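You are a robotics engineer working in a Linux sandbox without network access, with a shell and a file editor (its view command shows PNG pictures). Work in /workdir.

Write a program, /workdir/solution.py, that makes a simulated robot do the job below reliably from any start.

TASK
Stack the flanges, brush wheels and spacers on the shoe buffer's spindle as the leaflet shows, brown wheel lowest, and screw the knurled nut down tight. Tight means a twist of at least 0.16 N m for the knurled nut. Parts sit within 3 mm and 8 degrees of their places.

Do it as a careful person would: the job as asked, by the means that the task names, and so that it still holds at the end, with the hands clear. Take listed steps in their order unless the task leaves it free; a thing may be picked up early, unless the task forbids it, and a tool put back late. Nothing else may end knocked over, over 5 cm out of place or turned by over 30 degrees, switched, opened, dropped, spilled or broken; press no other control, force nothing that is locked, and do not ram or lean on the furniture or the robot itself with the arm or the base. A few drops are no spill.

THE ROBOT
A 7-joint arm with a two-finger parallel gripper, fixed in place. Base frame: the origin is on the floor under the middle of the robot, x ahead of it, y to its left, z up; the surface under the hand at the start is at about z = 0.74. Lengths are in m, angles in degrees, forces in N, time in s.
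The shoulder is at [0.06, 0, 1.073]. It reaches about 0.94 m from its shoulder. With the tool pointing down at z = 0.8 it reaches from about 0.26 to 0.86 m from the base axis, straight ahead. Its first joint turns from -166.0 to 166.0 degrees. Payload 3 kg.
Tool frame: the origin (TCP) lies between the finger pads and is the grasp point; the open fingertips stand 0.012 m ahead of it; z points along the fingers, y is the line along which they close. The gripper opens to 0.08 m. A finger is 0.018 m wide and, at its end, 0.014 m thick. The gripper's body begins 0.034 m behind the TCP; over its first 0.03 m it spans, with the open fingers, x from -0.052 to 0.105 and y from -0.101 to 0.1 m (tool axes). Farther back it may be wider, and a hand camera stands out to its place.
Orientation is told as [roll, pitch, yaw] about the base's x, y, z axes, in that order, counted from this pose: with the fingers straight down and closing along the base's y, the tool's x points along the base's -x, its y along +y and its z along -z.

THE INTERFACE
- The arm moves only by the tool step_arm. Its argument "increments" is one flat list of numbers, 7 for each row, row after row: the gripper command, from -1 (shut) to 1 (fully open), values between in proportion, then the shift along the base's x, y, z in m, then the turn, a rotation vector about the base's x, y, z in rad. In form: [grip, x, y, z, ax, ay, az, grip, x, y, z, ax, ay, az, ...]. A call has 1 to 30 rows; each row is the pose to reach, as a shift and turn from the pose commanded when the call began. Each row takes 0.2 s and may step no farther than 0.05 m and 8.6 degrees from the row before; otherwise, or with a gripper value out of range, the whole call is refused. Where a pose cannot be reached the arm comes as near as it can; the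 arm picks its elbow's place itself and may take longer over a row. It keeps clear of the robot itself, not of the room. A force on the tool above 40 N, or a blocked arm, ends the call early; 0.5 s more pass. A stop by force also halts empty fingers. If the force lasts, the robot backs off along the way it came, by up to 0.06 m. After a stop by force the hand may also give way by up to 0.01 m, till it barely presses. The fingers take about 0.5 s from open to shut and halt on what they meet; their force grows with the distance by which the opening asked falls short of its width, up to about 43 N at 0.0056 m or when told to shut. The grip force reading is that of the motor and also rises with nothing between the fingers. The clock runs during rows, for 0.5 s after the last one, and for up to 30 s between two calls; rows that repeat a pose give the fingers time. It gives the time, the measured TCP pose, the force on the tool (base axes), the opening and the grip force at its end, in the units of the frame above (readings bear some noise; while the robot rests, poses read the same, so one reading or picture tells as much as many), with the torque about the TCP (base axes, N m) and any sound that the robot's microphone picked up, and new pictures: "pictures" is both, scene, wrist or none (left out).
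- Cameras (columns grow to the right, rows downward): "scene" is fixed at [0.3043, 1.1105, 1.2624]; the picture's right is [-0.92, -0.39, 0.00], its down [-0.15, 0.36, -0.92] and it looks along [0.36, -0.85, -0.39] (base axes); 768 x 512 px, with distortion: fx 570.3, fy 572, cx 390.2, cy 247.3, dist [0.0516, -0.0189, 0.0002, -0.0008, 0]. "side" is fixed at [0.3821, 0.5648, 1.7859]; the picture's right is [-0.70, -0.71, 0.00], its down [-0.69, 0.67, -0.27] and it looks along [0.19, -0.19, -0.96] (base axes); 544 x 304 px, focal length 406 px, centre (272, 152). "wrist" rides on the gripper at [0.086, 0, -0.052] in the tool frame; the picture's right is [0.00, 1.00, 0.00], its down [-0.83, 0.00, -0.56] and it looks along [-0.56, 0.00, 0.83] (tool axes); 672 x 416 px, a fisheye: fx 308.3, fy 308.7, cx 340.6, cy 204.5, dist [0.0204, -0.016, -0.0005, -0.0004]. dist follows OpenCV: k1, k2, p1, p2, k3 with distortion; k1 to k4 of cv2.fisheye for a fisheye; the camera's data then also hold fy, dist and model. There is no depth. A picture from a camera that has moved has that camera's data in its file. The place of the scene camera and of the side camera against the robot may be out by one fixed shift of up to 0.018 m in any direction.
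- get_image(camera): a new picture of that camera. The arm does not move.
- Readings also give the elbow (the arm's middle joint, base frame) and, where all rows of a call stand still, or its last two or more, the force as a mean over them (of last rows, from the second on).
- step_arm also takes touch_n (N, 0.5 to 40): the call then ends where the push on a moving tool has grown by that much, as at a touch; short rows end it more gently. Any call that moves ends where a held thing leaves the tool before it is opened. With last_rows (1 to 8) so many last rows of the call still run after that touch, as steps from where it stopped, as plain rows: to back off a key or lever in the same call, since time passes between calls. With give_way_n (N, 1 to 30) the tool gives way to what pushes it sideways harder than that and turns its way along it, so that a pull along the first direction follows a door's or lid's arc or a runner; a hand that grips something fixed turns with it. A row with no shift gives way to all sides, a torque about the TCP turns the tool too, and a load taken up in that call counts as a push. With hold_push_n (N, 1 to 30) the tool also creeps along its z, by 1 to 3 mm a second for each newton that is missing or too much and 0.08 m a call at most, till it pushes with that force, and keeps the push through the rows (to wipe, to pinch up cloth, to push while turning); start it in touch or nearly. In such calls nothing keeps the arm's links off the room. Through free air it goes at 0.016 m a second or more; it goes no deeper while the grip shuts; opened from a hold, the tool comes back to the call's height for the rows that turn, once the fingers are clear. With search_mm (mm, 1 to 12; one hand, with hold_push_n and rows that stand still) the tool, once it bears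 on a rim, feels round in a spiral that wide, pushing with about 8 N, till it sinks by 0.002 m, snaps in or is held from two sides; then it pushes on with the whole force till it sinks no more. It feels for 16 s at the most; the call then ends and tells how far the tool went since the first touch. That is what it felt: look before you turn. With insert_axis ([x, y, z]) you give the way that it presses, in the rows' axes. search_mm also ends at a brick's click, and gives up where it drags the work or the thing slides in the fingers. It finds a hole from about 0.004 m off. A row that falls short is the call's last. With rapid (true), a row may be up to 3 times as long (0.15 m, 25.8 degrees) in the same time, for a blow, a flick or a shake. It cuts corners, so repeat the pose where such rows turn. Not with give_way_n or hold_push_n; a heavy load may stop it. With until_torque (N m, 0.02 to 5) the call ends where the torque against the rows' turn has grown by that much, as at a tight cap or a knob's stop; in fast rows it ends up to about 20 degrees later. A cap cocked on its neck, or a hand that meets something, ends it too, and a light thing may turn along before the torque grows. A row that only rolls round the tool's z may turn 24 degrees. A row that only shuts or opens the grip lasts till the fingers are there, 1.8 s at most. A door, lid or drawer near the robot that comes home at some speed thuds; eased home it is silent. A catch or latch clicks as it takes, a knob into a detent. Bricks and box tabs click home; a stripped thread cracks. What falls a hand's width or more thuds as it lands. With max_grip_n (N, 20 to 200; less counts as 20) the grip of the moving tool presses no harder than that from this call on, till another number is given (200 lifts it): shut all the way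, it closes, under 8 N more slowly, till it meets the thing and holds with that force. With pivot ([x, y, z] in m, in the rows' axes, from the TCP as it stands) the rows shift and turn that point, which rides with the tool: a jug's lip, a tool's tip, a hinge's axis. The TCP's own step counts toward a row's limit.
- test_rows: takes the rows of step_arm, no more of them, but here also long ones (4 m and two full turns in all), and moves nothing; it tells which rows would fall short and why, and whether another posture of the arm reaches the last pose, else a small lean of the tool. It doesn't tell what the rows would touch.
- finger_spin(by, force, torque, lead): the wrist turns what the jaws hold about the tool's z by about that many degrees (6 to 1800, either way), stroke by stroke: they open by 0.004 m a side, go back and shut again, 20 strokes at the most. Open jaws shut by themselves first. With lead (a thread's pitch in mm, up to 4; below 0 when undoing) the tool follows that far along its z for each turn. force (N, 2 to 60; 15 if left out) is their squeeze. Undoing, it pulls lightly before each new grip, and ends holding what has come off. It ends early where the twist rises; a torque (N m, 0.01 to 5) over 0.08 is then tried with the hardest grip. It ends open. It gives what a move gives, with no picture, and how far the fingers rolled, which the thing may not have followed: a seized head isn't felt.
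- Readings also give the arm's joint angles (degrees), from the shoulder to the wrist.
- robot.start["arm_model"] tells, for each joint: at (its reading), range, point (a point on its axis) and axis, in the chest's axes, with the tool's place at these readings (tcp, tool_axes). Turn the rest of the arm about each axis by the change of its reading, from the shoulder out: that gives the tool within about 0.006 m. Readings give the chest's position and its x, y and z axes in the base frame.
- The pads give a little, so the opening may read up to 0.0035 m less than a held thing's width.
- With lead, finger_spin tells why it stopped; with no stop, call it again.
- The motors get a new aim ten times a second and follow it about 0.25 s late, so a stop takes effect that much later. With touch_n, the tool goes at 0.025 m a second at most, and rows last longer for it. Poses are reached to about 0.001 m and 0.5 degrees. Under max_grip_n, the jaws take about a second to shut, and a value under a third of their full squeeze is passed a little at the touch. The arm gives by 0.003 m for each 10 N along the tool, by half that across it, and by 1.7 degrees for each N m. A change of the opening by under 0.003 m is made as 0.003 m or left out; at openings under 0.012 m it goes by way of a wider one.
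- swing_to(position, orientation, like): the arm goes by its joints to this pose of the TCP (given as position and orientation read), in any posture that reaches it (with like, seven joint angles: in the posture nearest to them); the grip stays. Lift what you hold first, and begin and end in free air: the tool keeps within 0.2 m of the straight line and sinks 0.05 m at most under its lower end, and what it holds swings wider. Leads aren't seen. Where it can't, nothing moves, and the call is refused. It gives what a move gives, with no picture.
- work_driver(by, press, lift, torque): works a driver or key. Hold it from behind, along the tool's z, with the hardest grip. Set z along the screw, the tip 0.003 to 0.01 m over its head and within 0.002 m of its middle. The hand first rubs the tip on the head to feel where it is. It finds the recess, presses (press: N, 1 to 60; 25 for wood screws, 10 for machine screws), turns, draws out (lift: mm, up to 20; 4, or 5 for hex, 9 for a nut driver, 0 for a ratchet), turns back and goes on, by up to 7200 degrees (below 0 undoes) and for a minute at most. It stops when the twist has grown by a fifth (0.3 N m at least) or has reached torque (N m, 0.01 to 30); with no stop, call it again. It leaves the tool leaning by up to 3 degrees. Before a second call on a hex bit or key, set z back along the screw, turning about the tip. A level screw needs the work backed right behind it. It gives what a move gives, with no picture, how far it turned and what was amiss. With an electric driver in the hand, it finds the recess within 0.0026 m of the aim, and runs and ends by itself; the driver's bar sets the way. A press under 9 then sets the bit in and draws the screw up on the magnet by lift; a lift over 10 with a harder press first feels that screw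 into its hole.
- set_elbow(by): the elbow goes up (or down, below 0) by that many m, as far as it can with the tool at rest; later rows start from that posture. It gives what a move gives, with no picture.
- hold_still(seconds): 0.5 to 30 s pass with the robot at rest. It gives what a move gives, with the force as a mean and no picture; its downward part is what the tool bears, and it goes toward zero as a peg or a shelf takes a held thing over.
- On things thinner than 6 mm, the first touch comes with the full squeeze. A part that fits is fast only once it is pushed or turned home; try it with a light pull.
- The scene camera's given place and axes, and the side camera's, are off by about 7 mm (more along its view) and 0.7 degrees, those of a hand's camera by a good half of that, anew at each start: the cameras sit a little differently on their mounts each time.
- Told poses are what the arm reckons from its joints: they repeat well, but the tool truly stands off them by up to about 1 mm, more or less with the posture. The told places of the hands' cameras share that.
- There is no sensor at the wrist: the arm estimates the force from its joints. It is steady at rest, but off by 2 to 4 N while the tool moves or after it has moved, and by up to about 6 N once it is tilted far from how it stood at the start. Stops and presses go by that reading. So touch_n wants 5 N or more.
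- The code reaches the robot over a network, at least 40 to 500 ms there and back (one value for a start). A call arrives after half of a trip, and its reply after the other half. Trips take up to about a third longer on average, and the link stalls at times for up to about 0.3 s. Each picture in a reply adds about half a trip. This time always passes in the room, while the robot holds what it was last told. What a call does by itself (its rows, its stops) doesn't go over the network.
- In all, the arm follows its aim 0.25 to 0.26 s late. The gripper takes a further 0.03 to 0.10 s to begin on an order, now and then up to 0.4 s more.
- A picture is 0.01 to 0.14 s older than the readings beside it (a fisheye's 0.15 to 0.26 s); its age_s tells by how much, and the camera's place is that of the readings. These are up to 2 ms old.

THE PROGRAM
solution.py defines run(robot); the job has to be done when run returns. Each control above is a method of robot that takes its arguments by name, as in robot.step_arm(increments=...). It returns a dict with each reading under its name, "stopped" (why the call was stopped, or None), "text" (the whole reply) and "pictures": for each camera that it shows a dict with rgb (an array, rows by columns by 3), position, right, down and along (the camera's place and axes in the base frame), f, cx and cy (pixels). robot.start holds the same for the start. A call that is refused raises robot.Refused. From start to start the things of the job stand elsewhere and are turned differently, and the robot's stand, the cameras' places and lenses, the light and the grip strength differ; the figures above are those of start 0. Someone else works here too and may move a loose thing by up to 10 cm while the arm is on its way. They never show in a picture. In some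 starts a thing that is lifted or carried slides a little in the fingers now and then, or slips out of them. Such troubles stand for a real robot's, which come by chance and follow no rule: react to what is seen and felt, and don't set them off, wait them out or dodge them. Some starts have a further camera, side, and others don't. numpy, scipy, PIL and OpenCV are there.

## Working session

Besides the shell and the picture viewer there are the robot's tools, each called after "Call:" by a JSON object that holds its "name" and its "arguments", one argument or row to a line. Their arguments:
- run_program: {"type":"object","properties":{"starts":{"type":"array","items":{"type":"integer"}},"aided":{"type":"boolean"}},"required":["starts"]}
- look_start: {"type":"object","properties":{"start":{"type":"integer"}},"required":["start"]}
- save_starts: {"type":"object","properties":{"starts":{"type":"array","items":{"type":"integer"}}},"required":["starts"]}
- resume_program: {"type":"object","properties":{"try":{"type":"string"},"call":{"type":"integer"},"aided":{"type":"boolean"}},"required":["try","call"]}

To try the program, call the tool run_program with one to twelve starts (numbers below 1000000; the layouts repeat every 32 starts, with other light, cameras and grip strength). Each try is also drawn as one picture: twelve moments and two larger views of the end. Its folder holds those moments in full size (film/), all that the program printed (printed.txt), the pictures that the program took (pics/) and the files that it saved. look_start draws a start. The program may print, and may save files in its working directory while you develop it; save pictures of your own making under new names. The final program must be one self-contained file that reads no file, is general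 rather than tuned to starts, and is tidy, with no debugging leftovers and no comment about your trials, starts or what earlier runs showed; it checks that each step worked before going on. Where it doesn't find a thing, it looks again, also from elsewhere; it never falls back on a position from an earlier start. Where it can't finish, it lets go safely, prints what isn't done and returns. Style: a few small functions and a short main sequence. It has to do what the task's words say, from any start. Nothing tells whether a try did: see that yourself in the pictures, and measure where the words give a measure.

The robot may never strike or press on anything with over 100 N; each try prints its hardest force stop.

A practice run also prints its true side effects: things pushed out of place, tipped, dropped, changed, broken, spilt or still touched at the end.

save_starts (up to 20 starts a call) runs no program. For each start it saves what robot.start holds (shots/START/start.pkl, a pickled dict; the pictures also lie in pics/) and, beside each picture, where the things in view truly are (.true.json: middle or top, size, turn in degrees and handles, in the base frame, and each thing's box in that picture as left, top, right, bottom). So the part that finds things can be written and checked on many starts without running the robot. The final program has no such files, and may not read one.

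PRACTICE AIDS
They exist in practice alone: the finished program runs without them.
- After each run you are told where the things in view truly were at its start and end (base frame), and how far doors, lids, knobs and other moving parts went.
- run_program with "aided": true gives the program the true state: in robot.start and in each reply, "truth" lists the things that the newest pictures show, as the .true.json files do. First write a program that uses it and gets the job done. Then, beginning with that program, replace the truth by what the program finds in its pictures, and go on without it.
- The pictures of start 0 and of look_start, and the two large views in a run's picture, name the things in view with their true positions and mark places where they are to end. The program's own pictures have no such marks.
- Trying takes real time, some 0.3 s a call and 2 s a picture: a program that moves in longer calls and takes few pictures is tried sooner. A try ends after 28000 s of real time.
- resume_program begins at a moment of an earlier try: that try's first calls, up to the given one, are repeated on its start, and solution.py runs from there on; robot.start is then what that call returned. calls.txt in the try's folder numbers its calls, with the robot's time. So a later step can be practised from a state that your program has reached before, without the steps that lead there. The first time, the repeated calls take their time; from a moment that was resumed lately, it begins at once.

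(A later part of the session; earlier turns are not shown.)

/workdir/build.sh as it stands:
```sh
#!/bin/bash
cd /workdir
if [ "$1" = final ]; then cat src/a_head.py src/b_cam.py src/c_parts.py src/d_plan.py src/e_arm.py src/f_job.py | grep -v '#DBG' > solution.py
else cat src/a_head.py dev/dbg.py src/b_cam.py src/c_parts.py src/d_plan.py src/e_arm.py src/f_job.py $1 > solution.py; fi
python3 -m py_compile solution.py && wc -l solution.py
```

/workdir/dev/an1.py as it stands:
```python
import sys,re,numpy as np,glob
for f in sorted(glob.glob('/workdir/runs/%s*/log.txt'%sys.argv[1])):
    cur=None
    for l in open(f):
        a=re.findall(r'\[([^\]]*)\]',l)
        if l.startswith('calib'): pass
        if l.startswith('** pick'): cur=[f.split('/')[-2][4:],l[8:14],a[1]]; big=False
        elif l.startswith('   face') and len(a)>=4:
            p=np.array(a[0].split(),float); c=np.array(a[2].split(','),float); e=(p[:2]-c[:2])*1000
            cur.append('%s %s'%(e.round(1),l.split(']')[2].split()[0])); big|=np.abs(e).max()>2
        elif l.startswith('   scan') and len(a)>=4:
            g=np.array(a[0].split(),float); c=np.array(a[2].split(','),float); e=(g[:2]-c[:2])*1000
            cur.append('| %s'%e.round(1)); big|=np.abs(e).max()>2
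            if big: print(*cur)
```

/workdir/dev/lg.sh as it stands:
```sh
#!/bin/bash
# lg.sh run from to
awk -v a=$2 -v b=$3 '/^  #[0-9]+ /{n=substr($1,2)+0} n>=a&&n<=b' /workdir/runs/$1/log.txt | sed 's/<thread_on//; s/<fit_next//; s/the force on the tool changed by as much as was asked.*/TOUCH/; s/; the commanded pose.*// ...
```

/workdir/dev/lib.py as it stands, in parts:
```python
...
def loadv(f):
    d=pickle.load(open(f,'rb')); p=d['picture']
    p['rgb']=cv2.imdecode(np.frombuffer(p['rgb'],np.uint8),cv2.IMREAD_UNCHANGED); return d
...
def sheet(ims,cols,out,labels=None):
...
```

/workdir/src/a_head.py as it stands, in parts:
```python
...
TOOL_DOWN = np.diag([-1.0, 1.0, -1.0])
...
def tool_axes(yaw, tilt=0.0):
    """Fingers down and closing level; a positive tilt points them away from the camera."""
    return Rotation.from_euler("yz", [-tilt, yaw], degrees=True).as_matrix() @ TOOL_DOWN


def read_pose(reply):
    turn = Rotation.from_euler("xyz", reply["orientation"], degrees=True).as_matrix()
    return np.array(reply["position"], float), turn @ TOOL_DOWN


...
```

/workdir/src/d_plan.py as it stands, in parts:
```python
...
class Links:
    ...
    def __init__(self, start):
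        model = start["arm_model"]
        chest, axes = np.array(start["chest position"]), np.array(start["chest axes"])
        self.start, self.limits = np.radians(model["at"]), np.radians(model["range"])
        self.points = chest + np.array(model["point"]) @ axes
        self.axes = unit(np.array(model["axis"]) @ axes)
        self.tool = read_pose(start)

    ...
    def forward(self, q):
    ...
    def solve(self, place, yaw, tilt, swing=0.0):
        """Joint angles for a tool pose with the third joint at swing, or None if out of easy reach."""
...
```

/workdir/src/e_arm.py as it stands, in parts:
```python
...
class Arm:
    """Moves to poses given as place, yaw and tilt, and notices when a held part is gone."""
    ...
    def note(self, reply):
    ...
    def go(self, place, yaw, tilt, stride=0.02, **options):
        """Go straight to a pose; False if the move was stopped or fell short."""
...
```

```bash
cd /workdir && cat > dev/t20.py <<'E'
import sys; sys.path.insert(0,'/workdir/dev')
from lib import *
a=[loadv('/workdir/runs/010_start7/v%03d.pkl'%n)['picture']['rgb'] for n in (76,82)]
b=[loadv('/workdir/runs/010_start8/v%03d.pkl'%n)['picture']['rgb'] for n in (66,68,69,71)]
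sheet(a+b,2,'/workdir/o.png')
E
python3 dev/t20.py; grep -n 'height\|held\|calib' runs/010_start8/log.txt | cut -c1-200; grep -n 'height' runs/010_start1/log.txt | cut -c1-200; dev/lg.sh 010_start5 30 45
```

```text
17:  #11 21 go<to_height<look_round p=[0.5062, 0.4625, 0.9157] y=-18.9 t=-0.0 F=[1.0, 1.7, 1.5] Tz=-0.02 w=0.0800 g=0 q=[45, 27, 1, 105, -1, 48, 65] 
19:  #13 25 go<to_height<rise p=[0.5074, 0.4622, 1.0197] y=-18.9 t=-0.0 F=[-0.4, 1.3, 0.0] Tz=0.02 w=0.0800 g=0 q=[45, 19, 2, 101, 0, 60, 65] 
23:  #16 34 go<to_height<look_round p=[0.5073, 0.4616, 0.9164] y=60.7 t=0.2 F=[1.0, 1.3, 2.0] Tz=0.03 w=0.0800 g=0 q=[45, 26, 1, 106, -1, 48, -14] 
25:  #18 36 go<to_height<rise p=[0.5075, 0.4619, 1.0193] y=60.7 t=0.2 F=[0.6, 2.0, -0.5] Tz=0.02 w=0.0800 g=0 q=[44, 19, 2, 101, -1, 60, -14] 
29:  #21 45 go<to_height<look_round p=[0.5068, 0.4625, 0.9156] y=141.0 t=-0.0 F=[0.7, 0.9, 1.9] Tz=0.07 w=0.0800 g=0 q=[45, 26, 1, 106, -1, 48, -95] 
31:  #23 48 go<to_height<rise p=[0.5066, 0.4619, 1.0207] y=141.0 t=-0.1 F=[1.2, 0.8, -0.4] Tz=0.04 w=0.0800 g=0 q=[44, 19, 2, 100, -1, 61, -94] 
35:  #26 57 go<to_height<look_round p=[0.5074, 0.4618, 0.9159] y=-138.9 t=-0.0 F=[0.3, 1.1, 2.1] Tz=0.02 w=0.0800 g=0 q=[42, 26, 4, 106, -2, 48, -174] 
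37:calib 11 80 [-0.12, 0.8, 1.82, -0.19, 0.18, -0.15, 508.55, 465.89, 44.98] 0.1358289161754536
50:  #29 75 go<to_height<rise p=[0.5075, 0.4617, 1.0202] y=-138.9 t=0.1 F=[0.0, 1.4, 0.0] Tz=0.07 w=0.0580 g=0 q=[43, 19, 3, 101, -1, 60, -175] 
63:   held [ 1.9  0.3 14.9]
64:  #38 98 go<to_height<rise p=[0.5264, 0.641, 0.8191] y=83.7 t=6.2 F=[0.2, 0.2, 0.9] Tz=0.0 w=0.0000 g=16 q=[52, 61, 2, 61, 1, 52, -31] stopped in row 4: the held thing left the tool; the commanded 
67:  #40 103 go<to_height<rise p=[0.5265, 0.6409, 1.0203] y=83.7 t=6.0 F=[2.3, -0.5, -0.7] Tz=0.05 w=0.0141 g=0 q=[52, 49, 4, 53, 0, 73, -30] 
115:   held [ 2.7  0.4 15.1]
116:  #65 165 go<to_height<rise p=[0.5265, 0.6414, 0.8649] y=83.6 t=6.0 F=[0.8, 1.2, 0.2] Tz=0.02 w=0.0000 g=18 q=[52, 57, 2, 61, 2, 56, -32] stopped in row 6: the held thing left the tool; the comman
119:  #67 170 go<to_height<rise p=[0.5273, 0.6415, 1.02] y=83.6 t=6.0 F=[0.7, 1.2, -0.2] Tz=0.09 w=0.0798 g=0 q=[52, 50, 2, 52, 2, 74, -30] 
167:   held [ 1.7  0.5 14.6]
168:  #92 230 go<to_height<rise p=[0.5315, 0.6434, 0.8236] y=83.7 t=6.3 F=[1.4, 1.9, -0.3] Tz=0.05 w=0.0000 g=17 q=[53, 62, 1, 58, 3, 54, -32] stopped in row 4: the held thing left the tool; the comma
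171:  #94 235 go<to_height<rise p=[0.5316, 0.643, 1.0198] y=83.7 t=6.2 F=[-0.3, 1.5, 1.0] Tz=0.02 w=0.0141 g=0 q=[52, 51, 2, 49, 2, 74, -31] 
219:   held [ 1.3  0.7 14.5]
220:  #119 300 go<to_height<rise p=[0.5308, 0.6428, 1.0196] y=83.8 t=5.7 F=[-0.3, 1.1, -2.9] Tz=0.02 w=0.0422 g=22 q=[52, 52, 1, 48, 2, 75, -31] 
224:  #122 PIC 45 ['picture', 'see_height', 'lower_onto']
225:   height brass flange [0.5085 0.4658 0.9484] dz -0 score 0.66 true c=[0.509, 0.467, 0.952] z=[0.948, 0.957] yaw=-41.0 tilt=0
229:  #126 315 go<to_height<fit_next p=[0.5088, 0.4659, 0.9609] y=76.2 t=6.0 F=[1.6, 1.6, -2.6] Tz=0.05 w=0.0800 g=0 q=[44, 21, 2, 108, 3, 46, -33] 
230:  #127 PIC 46 ['picture', 'see_height', 'is_seated']
231:   height brass flange [0.5086 0.4659 0.766 ] dz 0 score 0.67 true c=[0.509, 0.466, 0.77] z=[0.766, 0.774] yaw=-32.0 tilt=0
234:  #129 319 go<to_height<rise p=[0.5082, 0.4656, 1.0202] y=76.2 t=6.0 F=[0.6, 0.2, 0.8] Tz=0.08 w=0.0699 g=0 q=[44, 17, 2, 105, 3, 53, -32] 
247:   held [-0.4  0.3 30.7]
248:  #138 341 go<to_height<rise p=[0.5515, 0.2977, 1.0203] y=61.3 t=-0.0 F=[0.6, 0.0, -1.3] Tz=-0.03 w=0.0559 g=21 q=[29, 8, 2, 117, 0, 56, -30] 
252:  #141 PIC 50 ['picture', 'see_height', 'lower_onto']
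253:   height brown brush wheel [0.5091 0.4656 0.9485] dz -0 score 0.56 true c=[0.509, 0.466, 0.967] z=[0.949, 0.985] yaw=76.0 tilt=0
257:  #145 356 go<to_height<fit_next p=[0.5085, 0.4654, 0.9608] y=86.3 t=0.1 F=[0.3, 2.0, -0.3] Tz=-0.2 w=0.0798 g=0 q=[45, 23, 1, 103, 0, 54, -40] 
258:  #146 PIC 51 ['picture', 'see_height', 'is_seated']
259:   height brown brush wheel [0.5086 0.4659 0.774 ] dz 0 score 0.57 true c=[0.509, 0.467, 0.792] z=[0.774, 0.81] yaw=73.0 tilt=0
262:  #148 360 go<to_height<rise p=[0.5082, 0.4653, 1.0203] y=86.3 t=0.1 F=[0.3, -1.2, -1.6] Tz=-0.08 w=0.0418 g=0 q=[45, 20, 2, 100, 0, 61, -40] 
275:   held [-1.1  0.8 14.1]
276:  #157 382 go<to_height<rise p=[0.4166, 0.4066, 1.0199] y=78.8 t=0.3 F=[2.1, -0.2, -1.1] Tz=0.08 w=0.0273 g=22 q=[45, 2, 4, 124, 0, 54, -30] 
280:  #160 PIC 55 ['picture', 'see_height', 'lower_onto']
281:   height spacer [0.5083 0.4659 0.9479] dz -0 score 0.53 true c=[0.508, 0.466, 0.953] z=[0.948, 0.958] yaw=-86.0 tilt=0
285:  #164 397 go<to_height<fit_next p=[0.5084, 0.4652, 0.9617] y=76.1 t=-0.0 F=[0.8, -0.3, -1.7] Tz=0.05 w=0.0798 g=0 q=[46, 23, 1, 103, -1, 53, -30] 
286:  #165 PIC 56 ['picture', 'see_height', 'is_seated']
287:   height spacer [0.5086 0.4659 0.81  ] dz 0 score 0.55 true c=[0.509, 0.467, 0.815] z=[0.81, 0.82] yaw=-86.0 tilt=0
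290:  #167 401 go<to_height<rise p=[0.5086, 0.4652, 1.02] y=76.1 t=0.1 F=[-0.1, 0.3, -0.7] Tz=0.03 w=0.0699 g=0 q=[45, 20, 1, 100, 0, 61, -30] 
303:   held [ 2.9  0.2 32.5]
304:  #176 424 go<to_height<rise p=[0.4077, 0.7194, 1.0194] y=94.2 t=5.7 F=[0.2, 1.2, 0.9] Tz=0.07 w=0.0561 g=22 q=[62, 53, 3, 47, 1, 76, -31] 
308:  #179 PIC 60 ['picture', 'see_height', 'lower_onto']
309:   height black brush wheel [0.5081 0.4667 0.9482] dz -0 score 0.62 true c=[0.508, 0.468, 0.966] z=[0.948, 0.984] yaw=-106.0 tilt=0
313:  #183 440 go<to_height<fit_next p=[0.5084, 0.4657, 0.9612] y=49.6 t=6.1 F=[-0.1, 1.0, -0.2] Tz=-0.03 w=0.0800 g=0 q=[44, 21, 2, 109, -1, 44, -3] 
314:  #184 PIC 61 ['picture', 'see_height', 'is_seated']
315:   height black brush wheel [0.5086 0.4659 0.82  ] dz 0 score 0.66 true c=[0.509, 0.467, 0.838] z=[0.82, 0.856] yaw=-106.0 tilt=0
318:  #186 444 go<to_height<rise p=[0.5081, 0.4655, 1.02] y=49.6 t=6.0 F=[1.4, 0.9, -0.6] Tz=-0.01 w=0.0420 g=0 q=[44, 16, 2, 106, 0, 52, -4] 
331:   held [-1.1  0.6 14.1]
332:  #195 467 go<to_height<rise p=[0.3438, 0.4661, 1.0199] y=89.2 t=-0.1 F=[0.7, 2.2, 0.2] Tz=-0.06 w=0.0267 g=23 q=[56, 3, 3, 123, 0, 54, -30] 
334:  #196 468 travel<lower_onto<thread_on p=[0.4588, 0.4688, 1.0208] y=80.1 t=-0.5 F=[5.6, -0.4, -2.5] Tz=0.08 w=0.0000 g=16 q=[50, 14, 0, 107, 0, 59, -30] heard: thud | stopped: the held thing left 
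427:  #245 581 go<to_height<recover p=[0.5091, 0.4655, 0.9607] y=-139.0 t=-0.0 F=[0.5, 1.3, 2.1] Tz=0.04 w=0.0798 g=0 q=[43, 23, 3, 103, -2, 54, -174] 
428:  #246 PIC 86 ['picture', 'see_height', 'is_seated']
429:   height spacer [0.5086 0.4659 0.856 ] dz -4 score 0.24 true c=[0.509, 0.467, 0.815] z=[0.81, 0.82] yaw=-86.0 tilt=0
432:  #248 585 go<to_height<rise p=[0.5082, 0.4656, 1.0196] y=-139.0 t=-0.0 F=[0.7, 1.0, -0.5] Tz=-0.1 w=0.0699 g=0 q=[43, 20, 4, 100, -2, 61, -174] 
445:   held [-3.3  0.5 31.7]
446:  #257 609 go<to_height<rise p=[0.5936, 0.561, 1.0199] y=106.7 t=-5.9 F=[0.6, 1.4, 0.0] Tz=-0.01 w=0.0559 g=22 q=[48, 56, 1, 39, -6, 88, -58] 
450:  #260 PIC 90 ['picture', 'see_height', 'lower_onto']
451:   height cream wool wheel [0.5084 0.4658 0.9484] dz -0 score 0.58 true c=[0.509, 0.466, 0.966] z=[0.948, 0.984] yaw=15.0 tilt=0
455:  #264 625 go<to_height<fit_next p=[0.5089, 0.4657, 0.9613] y=89.4 t=-6.0 F=[-0.3, 2.8, -0.6] Tz=0.0 w=0.0798 g=0 q=[46, 26, 1, 98, -5, 60, -40] 
456:  #265 PIC 91 ['picture', 'see_height', 'is_seated']
457:   height cream wool wheel [0.5086 0.4659 0.866 ] dz -11 score 0.53 true c=[0.509, 0.467, 0.874] z=[0.856, 0.892] yaw=15.0 tilt=0
460:  #267 629 go<to_height<rise p=[0.5088, 0.4658, 1.0199] y=89.4 t=-6.0 F=[0.5, 1.7, 0.3] Tz=0.01 w=0.0798 g=0 q=[46, 22, 1, 95, -5, 68, -40] 
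488:  #283 661 go<to_height<recover p=[0.509, 0.4657, 0.9607] y=-163.8 t=0.1 F=[-0.2, -0.6, 2.3] Tz=-0.06 w=0.0798 g=0 q=[43, 24, 4, 103, -2, 54, -149] 
489:  #284 PIC 99 ['picture', 'see_height', 'is_seated']
490:   height cream wool wheel [0.5086 0.4659 0.866 ] dz -11 score 0.50 true c=[0.509, 0.467, 0.874] z=[0.856, 0.892] yaw=15.0 tilt=0
493:  #286 665 go<to_height<rise p=[0.5079, 0.4656, 1.0199] y=-163.8 t=-0.2 F=[0.4, 2.6, -1.6] Tz=0.0 w=0.0798 g=0 q=[42, 19, 4, 100, -2, 60, -149] 
521:  #302 697 go<to_height<recover p=[0.5086, 0.4664, 0.9611] y=-119.0 t=0.1 F=[0.9, 1.5, 2.1] Tz=0.08 w=0.0798 g=0 q=[43, 23, 3, 103, -2, 54, -194] 
522:  #303 PIC 107 ['picture', 'see_height', 'is_seated']
523:   height cream wool wheel [0.5086 0.4659 0.866 ] dz -11 score 0.52 true c=[0.509, 0.467, 0.874] z=[0.856, 0.892] yaw=15.0 tilt=0
526:  #305 701 go<to_height<rise p=[0.5085, 0.4657, 1.0194] y=-119.0 t=0.1 F=[0.6, 1.5, -1.5] Tz=0.07 w=0.0798 g=0 q=[42, 20, 4, 100, -2, 61, -194] 
554:  #321 737 go<to_height<recover p=[0.5086, 0.4652, 0.9608] y=-138.9 t=0.1 F=[-1.0, 2.2, 0.9] Tz=0.02 w=0.0798 g=0 q=[42, 23, 4, 103, -2, 54, -174] 
555:  #322 PIC 115 ['picture', 'see_height', 'is_seated']
556:   height cream wool wheel [0.5086 0.4659 0.866 ] dz -10 score 0.55 true c=[0.509, 0.467, 0.874] z=[0.856, 0.892] yaw=15.0 tilt=0
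557:  #323 739 go<to_height<rise p=[0.509, 0.4654, 1.0203] y=-138.9 t=0.1 F=[1.3, 1.1, 0.4] Tz=0.12 w=0.0798 g=0 q=[42, 20, 5, 100, -2, 61, -174] 
17:  #11 20 go<to_height<look_round p=[0.4752, 0.5002, 0.9168] y=-14.6 t=0.1 F=[-2.6, -1.5, -1.4] Tz=-0.01 w=0.0800 g=0 q=[49, 28, 1, 104, -1, 49, 66] 
19:  #13 23 go<to_height<rise p=[0.4752, 0.5007, 1.02] y=-14.6 t=0.1 F=[-1.1, -2.5, -0.6] Tz=-0.18 w=0.0800 g=0 q=[49, 20, 2, 99, -1, 61, 66] 
23:  #16 31 go<to_height<look_round p=[0.475, 0.5003, 0.9155] y=65.3 t=-0.0 F=[-1.1, -0.8, -1.2] Tz=0.09 w=0.0800 g=0 q=[50, 28, 1, 104, -1, 49, -15] 
25:  #18 34 go<to_height<rise p=[0.4749, 0.5008, 1.0205] y=65.3 t=-0.0 F=[-0.6, -0.7, -1.9] Tz=-0.22 w=0.0800 g=0 q=[49, 20, 2, 99, -1, 61, -14] 
29:  #21 42 go<to_height<look_round p=[0.4755, 0.5005, 0.9153] y=145.3 t=-0.1 F=[-1.1, 0.3, -0.6] Tz=-0.06 w=0.0800 g=0 q=[50, 28, 0, 104, 0, 49, -95] 
31:  #23 45 go<to_height<rise p=[0.4752, 0.5001, 1.0207] y=145.3 t=-0.1 F=[-1.6, -0.8, -2.3] Tz=-0.08 w=0.0800 g=0 q=[49, 20, 1, 99, -1, 61, -95] 
35:  #26 53 go<to_height<look_round p=[0.4748, 0.5007, 0.9163] y=-134.6 t=-0.1 F=[-0.2, -1.6, -1.5] Tz=-0.02 w=0.0800 g=0 q=[48, 28, 3, 104, -2, 48, -174] 
50:  #29 77 go<to_height<rise p=[0.475, 0.5009, 1.02] y=-134.6 t=-0.1 F=[-3.1, -0.5, -1.6] Tz=-0.1 w=0.0580 g=0 q=[46, 20, 4, 99, -2, 61, -174] 
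64:  #38 102 go<to_height<rise p=[0.3755, 0.7145, 1.0202] y=96.4 t=-0.0 F=[-1.9, -1.1, -2.1] Tz=-0.05 w=0.0425 g=42 q=[65, 53, 3, 45, -2, 82, -30] 
68:  #41 PIC 15 ['picture', 'see_height', 'lower_onto']
69:   height brass flange [0.4735 0.5027 0.9488] dz -0 score 0.67 true c=[0.473, 0.503, 0.953] z=[0.948, 0.957] yaw=-74.0 tilt=1
73:  #45 116 go<to_height<fit_next p=[0.4736, 0.5013, 0.9612] y=80.5 t=0.1 F=[-2.8, 0.4, -0.8] Tz=-0.14 w=0.0800 g=0 q=[50, 24, 0, 102, 0, 54, -30] 
74:  #46 PIC 16 ['picture', 'see_height', 'is_seated']
75:   height brass flange [0.4737 0.502  0.766 ] dz 3 score 0.66 true c=[0.474, 0.503, 0.77] z=[0.766, 0.774] yaw=-73.0 tilt=0
78:  #48 120 go<to_height<rise p=[0.4732, 0.5013, 1.02] y=80.5 t=0.2 F=[-2.9, -2.5, -0.5] Tz=-0.15 w=0.0699 g=0 q=[50, 20, 1, 99, 0, 60, -30] 
92:  #57 140 go<to_height<rise p=[0.4521, 0.3352, 0.8933] y=70.7 t=0.5 F=[-2.8, -2.9, 0.2] Tz=-0.17 w=0.0000 g=31 q=[40, 11, 0, 135, 0, 34, -30] stopped in row 7: the held thing left the tool; the com
95:  #59 144 go<to_height<rise p=[0.4522, 0.3346, 1.02] y=70.8 t=0.4 F=[-2.1, -0.2, -2.1] Tz=-0.15 w=0.0800 g=0 q=[40, -2, 1, 129, 0, 52, -30] 
143:  #84 205 go<to_height<rise p=[0.4778, 0.328, 1.0198] y=68.4 t=-0.0 F=[-2.3, -2.5, -1.9] Tz=-0.05 w=0.0559 g=42 q=[36, 0, 2, 126, 0, 54, -30] 
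147:  #87 PIC 30 ['picture', 'see_height', 'lower_onto']
148:   height brown brush wheel [0.474  0.5013 0.9484] dz -0 score 0.48 true c=[0.474, 0.501, 0.967] z=[0.948, 0.985] yaw=136.0 tilt=0
152:  #91 220 go<to_height<fit_next p=[0.4733, 0.5014, 0.9614] y=55.2 t=-0.2 F=[-2.8, -1.6, -0.8] Tz=-0.05 w=0.0800 g=0 q=[50, 24, 1, 102, 0, 54, -4] 
153:  #92 PIC 31 ['picture', 'see_height', 'is_seated']
154:   height brown brush wheel [0.4737 0.502  0.774 ] dz 1 score 0.53 true c=[0.474, 0.502, 0.792] z=[0.774, 0.81] yaw=131.0 tilt=0
157:  #94 223 go<to_height<rise p=[0.4733, 0.5014, 1.0195] y=55.2 t=-0.2 F=[-3.3, -0.4, -2.4] Tz=-0.24 w=0.0419 g=0 q=[49, 20, 1, 99, 0, 61, -4] 
171:  #103 246 go<to_height<rise p=[0.3458, 0.5624, 1.0198] y=92.9 t=-0.0 F=[-2.8, -1.5, -1.9] Tz=-0.11 w=0.0268 g=42 q=[60, 17, 3, 104, -1, 60, -29] 
175:  #106 PIC 35 ['picture', 'see_height', 'lower_onto']
176:   height spacer [0.475  0.5013 0.9474] dz -0 score 0.41 true c=[0.475, 0.501, 0.953] z=[0.947, 0.958] yaw=-168.0 tilt=1
180:  #110 260 go<to_height<fit_next p=[0.4738, 0.501, 0.9605] y=80.5 t=-0.0 F=[-2.2, -0.9, -1.2] Tz=-0.23 w=0.0800 g=0 q=[50, 24, 0, 102, 0, 54, -30] 
181:  #111 PIC 36 ['picture', 'see_height', 'is_seated']
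182:   height spacer [0.4737 0.502  0.81  ] dz -1 score 0.54 true c=[0.474, 0.502, 0.815] z=[0.81, 0.82] yaw=-167.0 tilt=0
185:  #113 267 go<to_height<rise p=[0.4739, 0.5004, 1.0203] y=80.5 t=-0.0 F=[-0.4, -2.3, -1.0] Tz=-0.09 w=0.0699 g=0 q=[50, 20, 0, 99, 0, 61, -30] 
199:  #122 290 go<to_height<rise p=[0.3506, 0.8381, 0.8661] y=-109.0 t=-35.5 F=[-1.8, -1.2, -1.2] Tz=-0.17 w=0.0000 g=30 q=[71, 68, 0, 53, 0, 23, -180] stopped in row 5: the held thing left the tool; 
202:  #124 294 go<to_height<rise p=[0.3508, 0.8375, 1.0204] y=-109.0 t=-35.5 F=[-0.4, -2.4, 0.3] Tz=-0.21 w=0.0798 g=0 q=[69, 55, 3, 55, -3, 35, -179] 
248:  #149 357 go<to_height<rise p=[0.3503, 0.8398, 1.0196] y=-119.2 t=-42.0 F=[-0.1, 0.6, -1.8] Tz=-0.12 w=0.0558 g=42 q=[70, 53, 1, 61, -18, 26, -157] 
252:  #152 PIC 50 ['picture', 'see_height', 'lower_onto']
253:   height black brush wheel [0.4736 0.5026 0.9491] dz -1 score 0.76 true c=[0.474, 0.503, 0.967] z=[0.949, 0.985] yaw=-105.0 tilt=0
257:  #156 373 go<to_height<fit_next p=[0.4715, 0.4996, 0.9608] y=-146.2 t=-42.0 F=[-1.2, -0.9, -1.1] Tz=-0.03 w=0.0798 g=0 q=[48, 18, -4, 120, -84, 7, -87] 
258:  #157 PIC 51 ['picture', 'see_height', 'is_seated']
259:   height black brush wheel [0.4737 0.502  0.82  ] dz 5 score 0.62 true c=[0.474, 0.502, 0.838] z=[0.82, 0.856] yaw=-105.0 tilt=0
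262:  #159 376 go<to_height<rise p=[0.4708, 0.4996, 1.0199] y=-146.2 t=-42.0 F=[0.5, -1.5, -1.6] Tz=-0.08 w=0.0798 g=0 q=[44, 11, 2, 124, -64, 10, -107] 
292:  #175 411 go<to_height<recover p=[0.4737, 0.5018, 0.9611] y=-134.5 t=-0.1 F=[-1.9, -1.2, -0.6] Tz=-0.07 w=0.0798 g=0 q=[48, 24, 3, 102, -2, 54, -174] 
293:  #176 PIC 59 ['picture', 'see_height', 'is_seated']
294:   height black brush wheel [0.4737 0.502  0.82  ] dz 1 score 0.62 true c=[0.474, 0.502, 0.838] z=[0.82, 0.856] yaw=-105.0 tilt=0
297:  #178 416 go<to_height<rise p=[0.4732, 0.5018, 1.0196] y=-134.5 t=-0.2 F=[-4.2, -1.3, -1.2] Tz=-0.16 w=0.0419 g=0 q=[47, 20, 4, 99, -2, 61, -174] 
311:  #187 442 go<to_height<rise p=[0.6216, 0.4882, 1.0202] y=10.9 t=-11.9 F=[-1.9, -0.4, -0.7] Tz=-0.12 w=0.0264 g=42 q=[39, 55, 0, 40, 6, 96, 28] 
315:  #190 PIC 63 ['picture', 'see_height', 'lower_onto']
316:   height spacer [0.4743 0.5024 0.9472] dz -0 score 0.39 true c=[0.474, 0.502, 0.953] z=[0.948, 0.958] yaw=-104.0 tilt=0
320:  #194 456 go<to_height<fit_next p=[0.4723, 0.5013, 0.9612] y=20.2 t=-12.1 F=[-1.4, 0.9, -1.0] Tz=-0.12 w=0.0798 g=0 q=[48, 30, 2, 91, 5, 70, 27] 
321:  #195 PIC 64 ['picture', 'see_height', 'is_seated']
322:   height spacer [0.4737 0.502  0.856 ] dz 0 score 0.59 true c=[0.474, 0.502, 0.815] z=[0.81, 0.82] yaw=-166.0 tilt=0
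325:  #197 461 go<to_height<rise p=[0.4726, 0.5012, 1.0206] y=20.2 t=-12.1 F=[-1.6, -0.8, -1.5] Tz=-0.14 w=0.0698 g=0 q=[47, 27, 2, 87, 5, 77, 27] 
339:  #206 485 go<to_height<rise p=[0.7728, 0.4455, 1.02] y=-168.0 t=-17.9 F=[-3.1, -1.1, -1.2] Tz=0.03 w=0.0559 g=42 q=[33, 54, 1, 48, -9, 62, -156] 
343:  #209 PIC 68 ['picture', 'see_height', 'lower_onto']
344:   height cream wool wheel [0.4741 0.5017 0.9477] dz -0 score 0.49 true c=[0.474, 0.502, 0.966] z=[0.948, 0.984] yaw=-105.0 tilt=0
348:  #213 501 go<to_height<fit_next p=[0.4744, 0.5021, 0.9611] y=-123.5 t=-17.8 F=[-2.4, -0.5, 0.3] Tz=-0.16 w=0.0798 g=0 q=[47, 18, 4, 118, 2, 27, -188] 
349:  #214 PIC 69 ['picture', 'see_height', 'is_seated']
350:   height cream wool wheel [0.4737 0.502  0.866 ] dz -1 score 0.56 true c=[0.474, 0.502, 0.884] z=[0.866, 0.902] yaw=-105.0 tilt=0
353:  #216 505 go<to_height<rise p=[0.474, 0.5022, 1.0201] y=-123.5 t=-17.6 F=[-1.4, -0.9, 0.1] Tz=-0.16 w=0.0578 g=0 q=[46, 13, 5, 115, 2, 34, -188] 
367:  #225 530 go<to_height<rise p=[0.6714, 0.314, 1.0197] y=57.3 t=0.0 F=[-2.2, 1.3, -2.8] Tz=-0.03 w=0.0426 g=42 q=[26, 27, 2, 88, -1, 65, -30] 
371:  #228 PIC 73 ['picture', 'see_height', 'lower_onto']
372:   height brass flange [0.4748 0.5006 0.9476] dz -0 score 0.73 true c=[0.475, 0.501, 0.952] z=[0.948, 0.956] yaw=177.0 tilt=0
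376:  #232 541 go<to_height<fit_next p=[0.474, 0.5006, 0.9617] y=80.5 t=0.3 F=[-1.3, -0.5, 0.1] Tz=-0.09 w=0.0796 g=0 q=[49, 24, 1, 103, -1, 53, -30] 
377:  #233 PIC 74 ['picture', 'see_height', 'is_seated']
378:   height brass flange [0.4737 0.502  0.902 ] dz 0 score 0.76 true c=[0.474, 0.502, 0.906] z=[0.902, 0.91] yaw=177.0 tilt=0
381:  #235 545 go<to_height<rise p=[0.4734, 0.5007, 1.0202] y=80.5 t=0.3 F=[-2.0, 1.8, -2.4] Tz=-0.26 w=0.0497 g=0 q=[49, 20, 2, 99, 0, 61, -30] 
395:  #244 568 go<to_height<rise p=[0.3305, 0.4563, 1.0197] y=89.4 t=0.1 F=[-2.4, 1.3, -1.2] Tz=-0.25 w=0.0350 g=42 q=[55, 0, 4, 126, 0, 54, -30] 
399:  #247 PIC 78 ['picture', 'see_height', 'lower_onto']
400:   height knurled nut [0.4733 0.5017 0.9472] dz -0 score 0.40 true c=[0.473, 0.502, 0.957] z=[0.947, 0.966] yaw=157.0 tilt=0
419:  #263 758 go<to_height<fit_next p=[0.474, 0.5016, 0.961] y=64.6 t=0.2 F=[-2.4, 0.1, -0.7] Tz=-0.02 w=0.0501 g=0 q=[52, 24, -1, 102, 1, 54, -15] 
420:  #264 PIC 80 ['picture', 'see_height', 'is_seated']
421:   height knurled nut [0.4737 0.502  0.91  ] dz 0 score 0.53 true c=[0.474, 0.502, 0.92] z=[0.911, 0.93] yaw=157.0 tilt=0
422:  #265 760 go<to_height<rise p=[0.4736, 0.5013, 1.0201] y=64.6 t=0.2 F=[-4.3, -0.6, 0.7] Tz=-0.08 w=0.0501 g=0 q=[51, 20, -1, 99, 0, 61, -14] 
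  #30 78 travel<pick<clear_the_way p=[0.6705, 0.5417, 1.021] y=-68.4 t=-24.1 F=[2.7, -2.0, -1.4] Tz=-0.03 w=0.0700 g=0 q=[37, 59, -1, 38, 25, 78, 100] 
  #31 86 go<pick<clear_the_way p=[0.6714, 0.5421, 0.8426] y=-68.4 t=-24.1 F=[1.2, -1.0, 0.9] Tz=0.05 w=0.0700 g=0 q=[37, 67, 0, 48, 26, 61, 93] 
  #32 PIC 12 ['picture', 'see_face', 'pick']
   face [0.6711 0.5422 0.776 ] [0.     0.0002 0.036 ] 0.9 True true c=[0.672, 0.542, 0.758] z=[0.74, 0.776] yaw=-13.0 tilt=0
  #33 87 go<pick<clear_the_way p=[0.6713, 0.5433, 0.8286] y=-68.4 t=-23.9 F=[0.3, -1.9, 0.5] Tz=-0.02 w=0.0700 g=0 q=[37, 70, 0, 45, 26, 61, 94] 
  #34 90 go<pick<clear_the_way p=[0.6708, 0.5423, 0.7735] y=-68.4 t=-24.1 F=[2.3, -2.9, 0.1] Tz=-0.26 w=0.0700 g=0 q=[37, 77, 1, 40, 26, 59, 93] 
  #35 PIC 13 ['picture', 'see_face', 'pick']
   face [0.6711 0.5424 0.776 ] [0.     0.0002 0.036 ] 0.77 True true c=[0.672, 0.542, 0.758] z=[0.74, 0.776] yaw=-13.0 tilt=0
  #36 92 jaws<pick<clear_the_way p=[0.6708, 0.5424, 0.7735] y=-68.4 t=-24.1 F=[1.9, -3.0, 0.0] Tz=-0.29 w=0.0560 g=35 q=[37, 77, 1, 40, 26, 59, 93] 
  #37 PIC 14 ['picture', 'see_face', 'pick']
   face [0.6706 0.5422 0.776 ] [-0.0005  0.      0.036 ] 0.75 True true c=[0.671, 0.542, 0.758] z=[0.74, 0.776] yaw=-13.0 tilt=0
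   held [-13.8  -0.3  30.5]
** aside black brush wheel [0.447 0.633 0.74 ] [159. -24.   0.]
  #38 96 go<to_height<rise p=[0.6712, 0.5421, 1.0199] y=-68.4 t=-24.1 F=[1.1, -1.7, -1.9] Tz=-0.17 w=0.0560 g=35 q=[36, 59, 0, 38, 24, 78, 101] 
   want [0.4469 0.6333 1.02  ] 159 -24 [ 64.  37.   0.  74. -26.  69. -85.]
** REFUSED it found no way there; nothing moved
** the black brush wheel could not be put down call 39 pic 15 at [0.671 0.542 1.02 ]
** aside black brush wheel [0.447 0.633 0.74 ] [159. -24.   0.]
   want [0.4469 0.6333 1.02  ] 159 -24 [ 64.  37.   0.  74. -26.  69. -85.]
** REFUSED it found no way there; nothing moved
```

View /workdir/o.png

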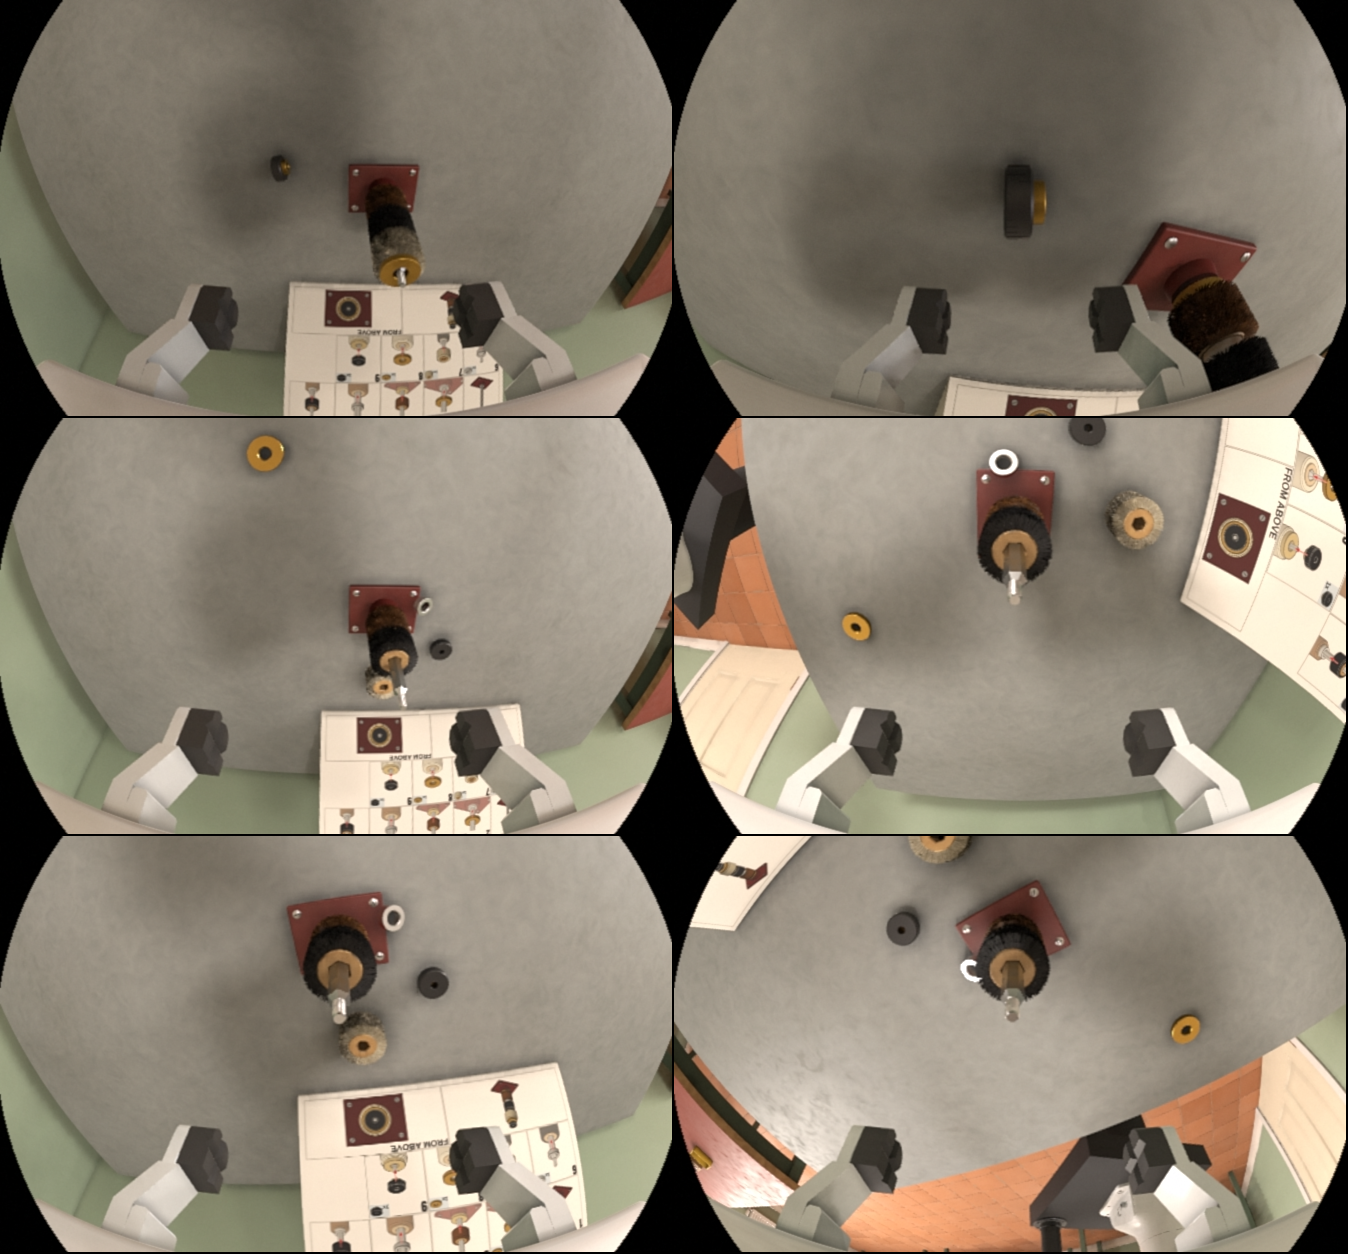

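```bash
cd /workdir && sed -n '36,44p' runs/010_start5/calls.txt | cut -c1-200; cat > dev/x_swing.py <<'E'

def run(robot):
    arm = Arm(robot); arm.opening = 0.0
    def sw(place, yaw, tilt, like=True):
        place = np.array(place)
        q = arm.links.solve(place, yaw, tilt, 0)
        angles = Rotation.from_matrix(tool_axes(yaw, tilt) @ TOOL_DOWN).as_euler("xyz", degrees=True)
        try:
            kw = dict(like=np.degrees(q).tolist()) if like else {}
            r = robot.swing_to(position=place.tolist(), orientation=angles.tolist(), **kw)
            arm.note(r); print('ok', place, yaw, tilt, like, np.round(r['joint angles'])); return True
        except robot.Refused as why:
            print('refused', place, yaw, tilt, like, why); return False
    q0 = np.radians(arm.reply['joint angles']); q1 = arm.links.solve(np.array([0.4469, 0.6333, 1.02]), 159, -24, 0)
    for s in np.linspace(0, 1, 6): print(arm.links.forward(q0 + s * (q1 - q0))[2].round(3))
    for t in (([0.4469, 0.6333, 1.02], 159, -24), ([0.4469, 0.6333, 1.06], 159, -24), ([0.4469, 0.6333, 1.02], 120, -24), ([0.4469, 0.6333, 1.02], 60, -24), ([0.4469, 0.6333, 1.02], 0, -24), ([0.4469, 0.6333, 1.02], -60, -24)):
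        if sw(*t): break
    sw([0.4469, 0.6333, 1.02], 159, -24)
E
./build.sh dev/x_swing.py
```

```text
36 91.8 s step_arm
37 91.8 s get_image
38 95.5 s step_arm
845 solution.py
```

Call:
{"name": "resume_program", "arguments": {
  "try": "010_start5",
  "call": 38,
  "aided": true
}}

```text
start 5: the program crashed; ended at 96 s after 0 calls; force stops 0; side effects: spindle soft is still touched; picture: runs/011_start5/film.png
truly, at the start (base frame, m): brass flange middle [0.403, 0.451, 0.744], turned -106.0 degrees; brown brush wheel middle [0.597, 0.332, 0.758], turned -45.0 degrees; spacer middle [0.401, 0.568, 0.745], turned 73.0 degrees; black brush wheel middle [0.672, 0.542, 0.758], turned -13.0 degrees; spacer middle [0.496, 0.342, 0.745], turned 68.0 degrees; cream wool wheel middle [0.521, 0.689, 0.758], turned -117.0 degrees; brass flange middle [0.487, 0.431, 0.744], turned 142.0 degrees; knurled nut middle [0.429, 0.734, 0.749], turned -94.0 degrees
truly, at the end (base frame, m): brass flange middle [0.403, 0.451, 0.744], turned -106.0 degrees; brown brush wheel middle [0.597, 0.332, 0.758], turned -45.0 degrees; spacer middle [0.401, 0.568, 0.745], turned 73.0 degrees; black brush wheel middle [0.672, 0.541, 1.005], turned -13.0 degrees; spacer middle [0.496, 0.342, 0.745], turned 68.0 degrees; cream wool wheel middle [0.521, 0.689, 0.758], turned -117.0 degrees; brass flange middle [0.487, 0.431, 0.744], turned 142.0 degrees; knurled nut middle [0.429, 0.734, 0.749], turned -94.0 degrees; leaflet middle [0.696, 0.792, 0.873], turned -50.0 degrees
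Traceback (most recent call last):
  File "solution.py", line 842, in run
    for s in np.linspace(0, 1, 6): print(arm.links.forward(q0 + s * (q1 - q0))[2].round(3))
                                                                     ~~~^~~~
TypeError: unsupported operand type(s) for -: 'NoneType' and 'float'
```

```bash
cd /workdir && python3 - <<'E'
import pickle
s=pickle.load(open('shots/5/start.pkl','rb'))
m=s['arm_model']; print({k:v for k,v in m.items() if k in('tcp','tool_axes','at')}, s['position'], s['orientation'], s['chest position'], s['joint angles'])
E
```

```text
{'at': [11.27, -37.89, 1.92, 139.55, 1.21, 78.36, 12.52], 'tcp': [0.4017, 0.0836, 0.096], 'tool_axes': [[-1.0, -0.0004, 0.0007], [-0.0004, 1.0, -0.0001], [-0.0007, -0.0001, -1.0]]} [0.4017, 0.0836, 1.1691] [0.0, 0.0, 0.0] [0.0, 0.0, 1.0728] [11.3, -37.9, 1.9, 139.6, 1.2, 78.4, 12.5]
```

```bash
cd /workdir && python3 - <<'E'
p='src/d_plan.py'; s=open(p).read()
s=s.replace('self.tool = read_pose(start)','self.tool = chest + np.array(model["tcp"]) @ axes, (np.array(model["tool_axes"]) @ axes).T')
open(p,'w').write(s)
E
./build.sh dev/x_swing.py
```

```text
845 solution.py
```

Call:
{"name": "resume_program", "arguments": {
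  "try": "010_start5",
  "call": 38,
  "aided": true
}}

```text
start 5: the program crashed; ended at 96 s after 3 calls; force stops 0; side effects: spindle soft is still touched; picture: runs/012_start5/film.png
truly, at the start (base frame, m): brass flange middle [0.403, 0.451, 0.744], turned -106.0 degrees; brown brush wheel middle [0.597, 0.332, 0.758], turned -45.0 degrees; spacer middle [0.401, 0.568, 0.745], turned 73.0 degrees; black brush wheel middle [0.672, 0.542, 0.758], turned -13.0 degrees; spacer middle [0.496, 0.342, 0.745], turned 68.0 degrees; cream wool wheel middle [0.521, 0.689, 0.758], turned -117.0 degrees; brass flange middle [0.487, 0.431, 0.744], turned 142.0 degrees; knurled nut middle [0.429, 0.734, 0.749], turned -94.0 degrees
truly, at the end (base frame, m): brass flange middle [0.403, 0.451, 0.744], turned -106.0 degrees; brown brush wheel middle [0.597, 0.332, 0.758], turned -45.0 degrees; spacer middle [0.401, 0.568, 0.745], turned 73.0 degrees; black brush wheel middle [0.672, 0.542, 1.005], turned -13.0 degrees; spacer middle [0.496, 0.342, 0.745], turned 68.0 degrees; cream wool wheel middle [0.521, 0.689, 0.758], turned -117.0 degrees; brass flange middle [0.487, 0.431, 0.744], turned 142.0 degrees; knurled nut middle [0.429, 0.734, 0.749], turned -94.0 degrees; leaflet middle [0.696, 0.792, 0.873], turned -50.0 degrees
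[0.672 0.542 1.02 ]
[0.629 0.568 1.011]
[0.585 0.589 1.007]
[0.54  0.606 1.008]
[0.494 0.621 1.013]
[0.447 0.633 1.02 ]
refused [0.4469 0.6333 1.02  ] 159 -24 True it found no way there; nothing moved
refused [0.4469 0.6333 1.06  ] 159 -24 True it found no way there; nothing moved
refused [0.4469 0.6333 1.02  ] 120 -24 True it found no way there; nothing moved
AttributeError: 'NoneType' object has no attribute 'degrees'

The above exception was the direct cause of the following exception:

Traceback (most recent call last):
  File "solution.py", line 844, in run
    if sw(*t): break
       ~~^^^^
  File "solution.py", line 836, in sw
    kw = dict(like=np.degrees(q).tolist()) if like else {}
                   ~~~~~~~~~~^^^
TypeError: loop of ufunc does not support argument 0 of type NoneType which has no callable degrees method
```

```bash
cd /workdir && python3 - <<'E'
p='dev/x_swing.py'; s=open(p).read()
s=s[:s.index("    q0 = ")]+'''    print(robot.test_rows(increments=[-1,0,0,0.03,0,0,0])['text'][:300])
    if not sw([0.66, 0.53, 1.03], -68, -24):
        arm.go(np.array([0.63, 0.50, 1.06]), -68, -24)
    sw([0.4469, 0.6333, 1.02], 159, -24)
    sw([0.45, 0.45, 1.05], 60, 0)
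    sw([0.4469, 0.6333, 1.02], 159, -24)
    sw([0.4469, 0.6333, 1.02], 159, 0)
    sw([0.4469, 0.6333, 1.02], 85, 0)
'''
s=s.replace("        angles = ","        if q is None: print('noik', place, yaw); return False\n        angles = ")
open(p,'w').write(s)
E
./build.sh dev/x_swing.py; grep '^leaflet\|^calib' runs/010_start5/log.txt
```

```text
849 solution.py
calib 11 80 [4.36, -2.49, -3.08, -0.59, -0.12, 0.14, 543.61, 501.91, 45.1] 0.13045062308081867
leaflet (array([0.62123609, 0.74019467, 0.74      ]), np.float64(40.10046556396984), 0.21)
```

Call:
{"name": "resume_program", "arguments": {
  "try": "010_start5",
  "call": 38,
  "aided": true
}}

```text
start 5: the program ran to its end; ended at 106 s after 7 calls; force stops 0; side effects: spindle soft is still touched; picture: runs/013_start5/film.png
truly, at the start (base frame, m): brass flange middle [0.403, 0.451, 0.744], turned -106.0 degrees; brown brush wheel middle [0.597, 0.332, 0.758], turned -45.0 degrees; spacer middle [0.401, 0.568, 0.745], turned 73.0 degrees; black brush wheel middle [0.672, 0.542, 0.758], turned -13.0 degrees; spacer middle [0.496, 0.342, 0.745], turned 68.0 degrees; cream wool wheel middle [0.521, 0.689, 0.758], turned -117.0 degrees; brass flange middle [0.487, 0.431, 0.744], turned 142.0 degrees; knurled nut middle [0.429, 0.734, 0.749], turned -94.0 degrees
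truly, at the end (base frame, m): brass flange middle [0.403, 0.451, 0.744], turned -106.0 degrees; brown brush wheel middle [0.597, 0.332, 0.758], turned -45.0 degrees; spacer middle [0.401, 0.568, 0.745], turned 73.0 degrees; black brush wheel middle [0.449, 0.64, 1.007], turned 143.0 degrees; spacer middle [0.496, 0.342, 0.745], turned 68.0 degrees; cream wool wheel middle [0.521, 0.689, 0.758], turned -117.0 degrees; brass flange middle [0.487, 0.431, 0.744], turned 142.0 degrees; knurled nut middle [0.429, 0.734, 0.749], turned -94.0 degrees; leaflet middle [0.696, 0.792, 0.873], turned -50.0 degrees
every row is in reach
ok [0.66 0.53 1.03] -68 -24 True [36. 51.  0. 51. 24. 74. 98.]
refused [0.4469 0.6333 1.02  ] 159 -24 True it found no way there; nothing moved
ok [0.45 0.45 1.05] 60 0 True [ 46.   9.   3. 110.  -0.  61. -10.]
ok [0.4469 0.6333 1.02  ] 159 -24 True [ 63.  37.   2.  74. -27.  69. -85.]
ok [0.4469 0.6333 1.02  ] 159 0 True [  57.   39.    2.   69.   -1.   72. -100.]
ok [0.4469 0.6333 1.02  ] 85 0 True [ 59.  39.  -0.  69.   0.  72. -27.]
```

```bash
cd /workdir && python3 - <<'E'
import re,glob,numpy as np,collections
S=collections.defaultdict(list)
for f in sorted(glob.glob('runs/010*/log.txt')):
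    for l in open(f):
        m=re.match(r'   part (.*?) \[(.*?)\] ([\d.]+) true c=\[(.*?)\].*tilt=(\d+)',l)
        if m:
            p=np.array(m[2].split(),float); c=np.array(m[4].split(','),float); e=np.linalg.norm(p[:2]-c[:2])*1000
            if int(m[5]) not in (0,180) or e>3: print(f[5:16],m[1],m[3],round(e),m[5])
            else: S[m[1]].append(float(m[3]))
for k,v in S.items(): print(k,len(v),np.sort(v)[:6],np.median(v))
H=collections.defaultdict(list)
for f in sorted(glob.glob('runs/010*/log.txt')):
    prev=''
    for l in open(f):
        m=re.match(r'   height (.*?) \[.*dz (\S+) score (\S+)',l)
        if m: H[m[1],'seated' in prev].append((float(m[3]),int(float(m[2]))))
        prev=l
for k,v in H.items(): print(k,sorted(v)[:4],sorted(set(d for _,d in v)))
E
grep -h '^   held' runs/010*/log.txt | tr -d '[]' | awk '{print $3}' | sort -n | sed -n '1p;2p;$p'; python3 dev/an1.py 010
```

```text
010_start11 cream wool wheel 0.72 3 0
010_start21 black brush wheel 0.87 4 0
010_start21 spacer 0.74 3 0
010_start21 black brush wheel 0.84 4 0
010_start21 spacer 0.67 3 0
010_start7/ knurled nut 0.35 2 90
010_start7/ knurled nut 0.36 2 90
010_start8/ spacer 0.52 3 26
010_start8/ spacer 0.54 2 26
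brass flange 39 [0.78 0.78 0.82 0.82 0.83 0.83] 0.86
black brush wheel 15 [0.81 0.83 0.84 0.85 0.86 0.87] 0.87
brown brush wheel 16 [0.75 0.77 0.77 0.77 0.77 0.77] 0.78
spacer 32 [0.57 0.6  0.66 0.67 0.7  0.7 ] 0.76
cream wool wheel 20 [0.68 0.68 0.68 0.73 0.76 0.78] 0.79
knurled nut 23 [0.47 0.52 0.53 0.53 0.55 0.56] 0.6
('brass flange', False) [(0.55, 0), (0.64, 0), (0.64, 0), (0.66, 0)] [0]
('brass flange', True) [(0.66, 0), (0.66, 0), (0.66, 3), (0.67, 0)] [-1, 0, 1, 2, 3]
('brown brush wheel', False) [(0.37, 0), (0.46, 0), (0.47, 0), (0.48, 0)] [-1, 0]
('brown brush wheel', True) [(0.48, -2), (0.49, -1), (0.5, 2), (0.51, -1)] [-2, -1, 0, 1, 2]
('spacer', False) [(0.35, 0), (0.36, 0), (0.37, -1), (0.39, 0)] [-1, 0]
('spacer', True) [(0.24, -4), (0.51, 2), (0.53, 0), (0.54, -1)] [-4, -1, 0, 1, 2]
('black brush wheel', False) [(0.55, 0), (0.57, 0), (0.59, 0), (0.59, 1)] [-1, 0, 1]
('black brush wheel', True) [(0.59, 1), (0.61, 1), (0.62, 0), (0.62, 1)] [0, 1, 5]
('cream wool wheel', False) [(0.4, 0), (0.42, 0), (0.44, 0), (0.46, 0)] [0]
('cream wool wheel', True) [(0.5, -11), (0.52, -11), (0.53, -11), (0.53, -1)] [-11, -10, -1, 0]
('knurled nut', False) [(0.38, 0), (0.38, 0), (0.38, 0), (0.4, 0)] [0]
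('knurled nut', True) [(0.47, 0), (0.51, 0), (0.52, 0), (0.53, 0)] [0, 1]
-0.7
-0.4
0.8
```

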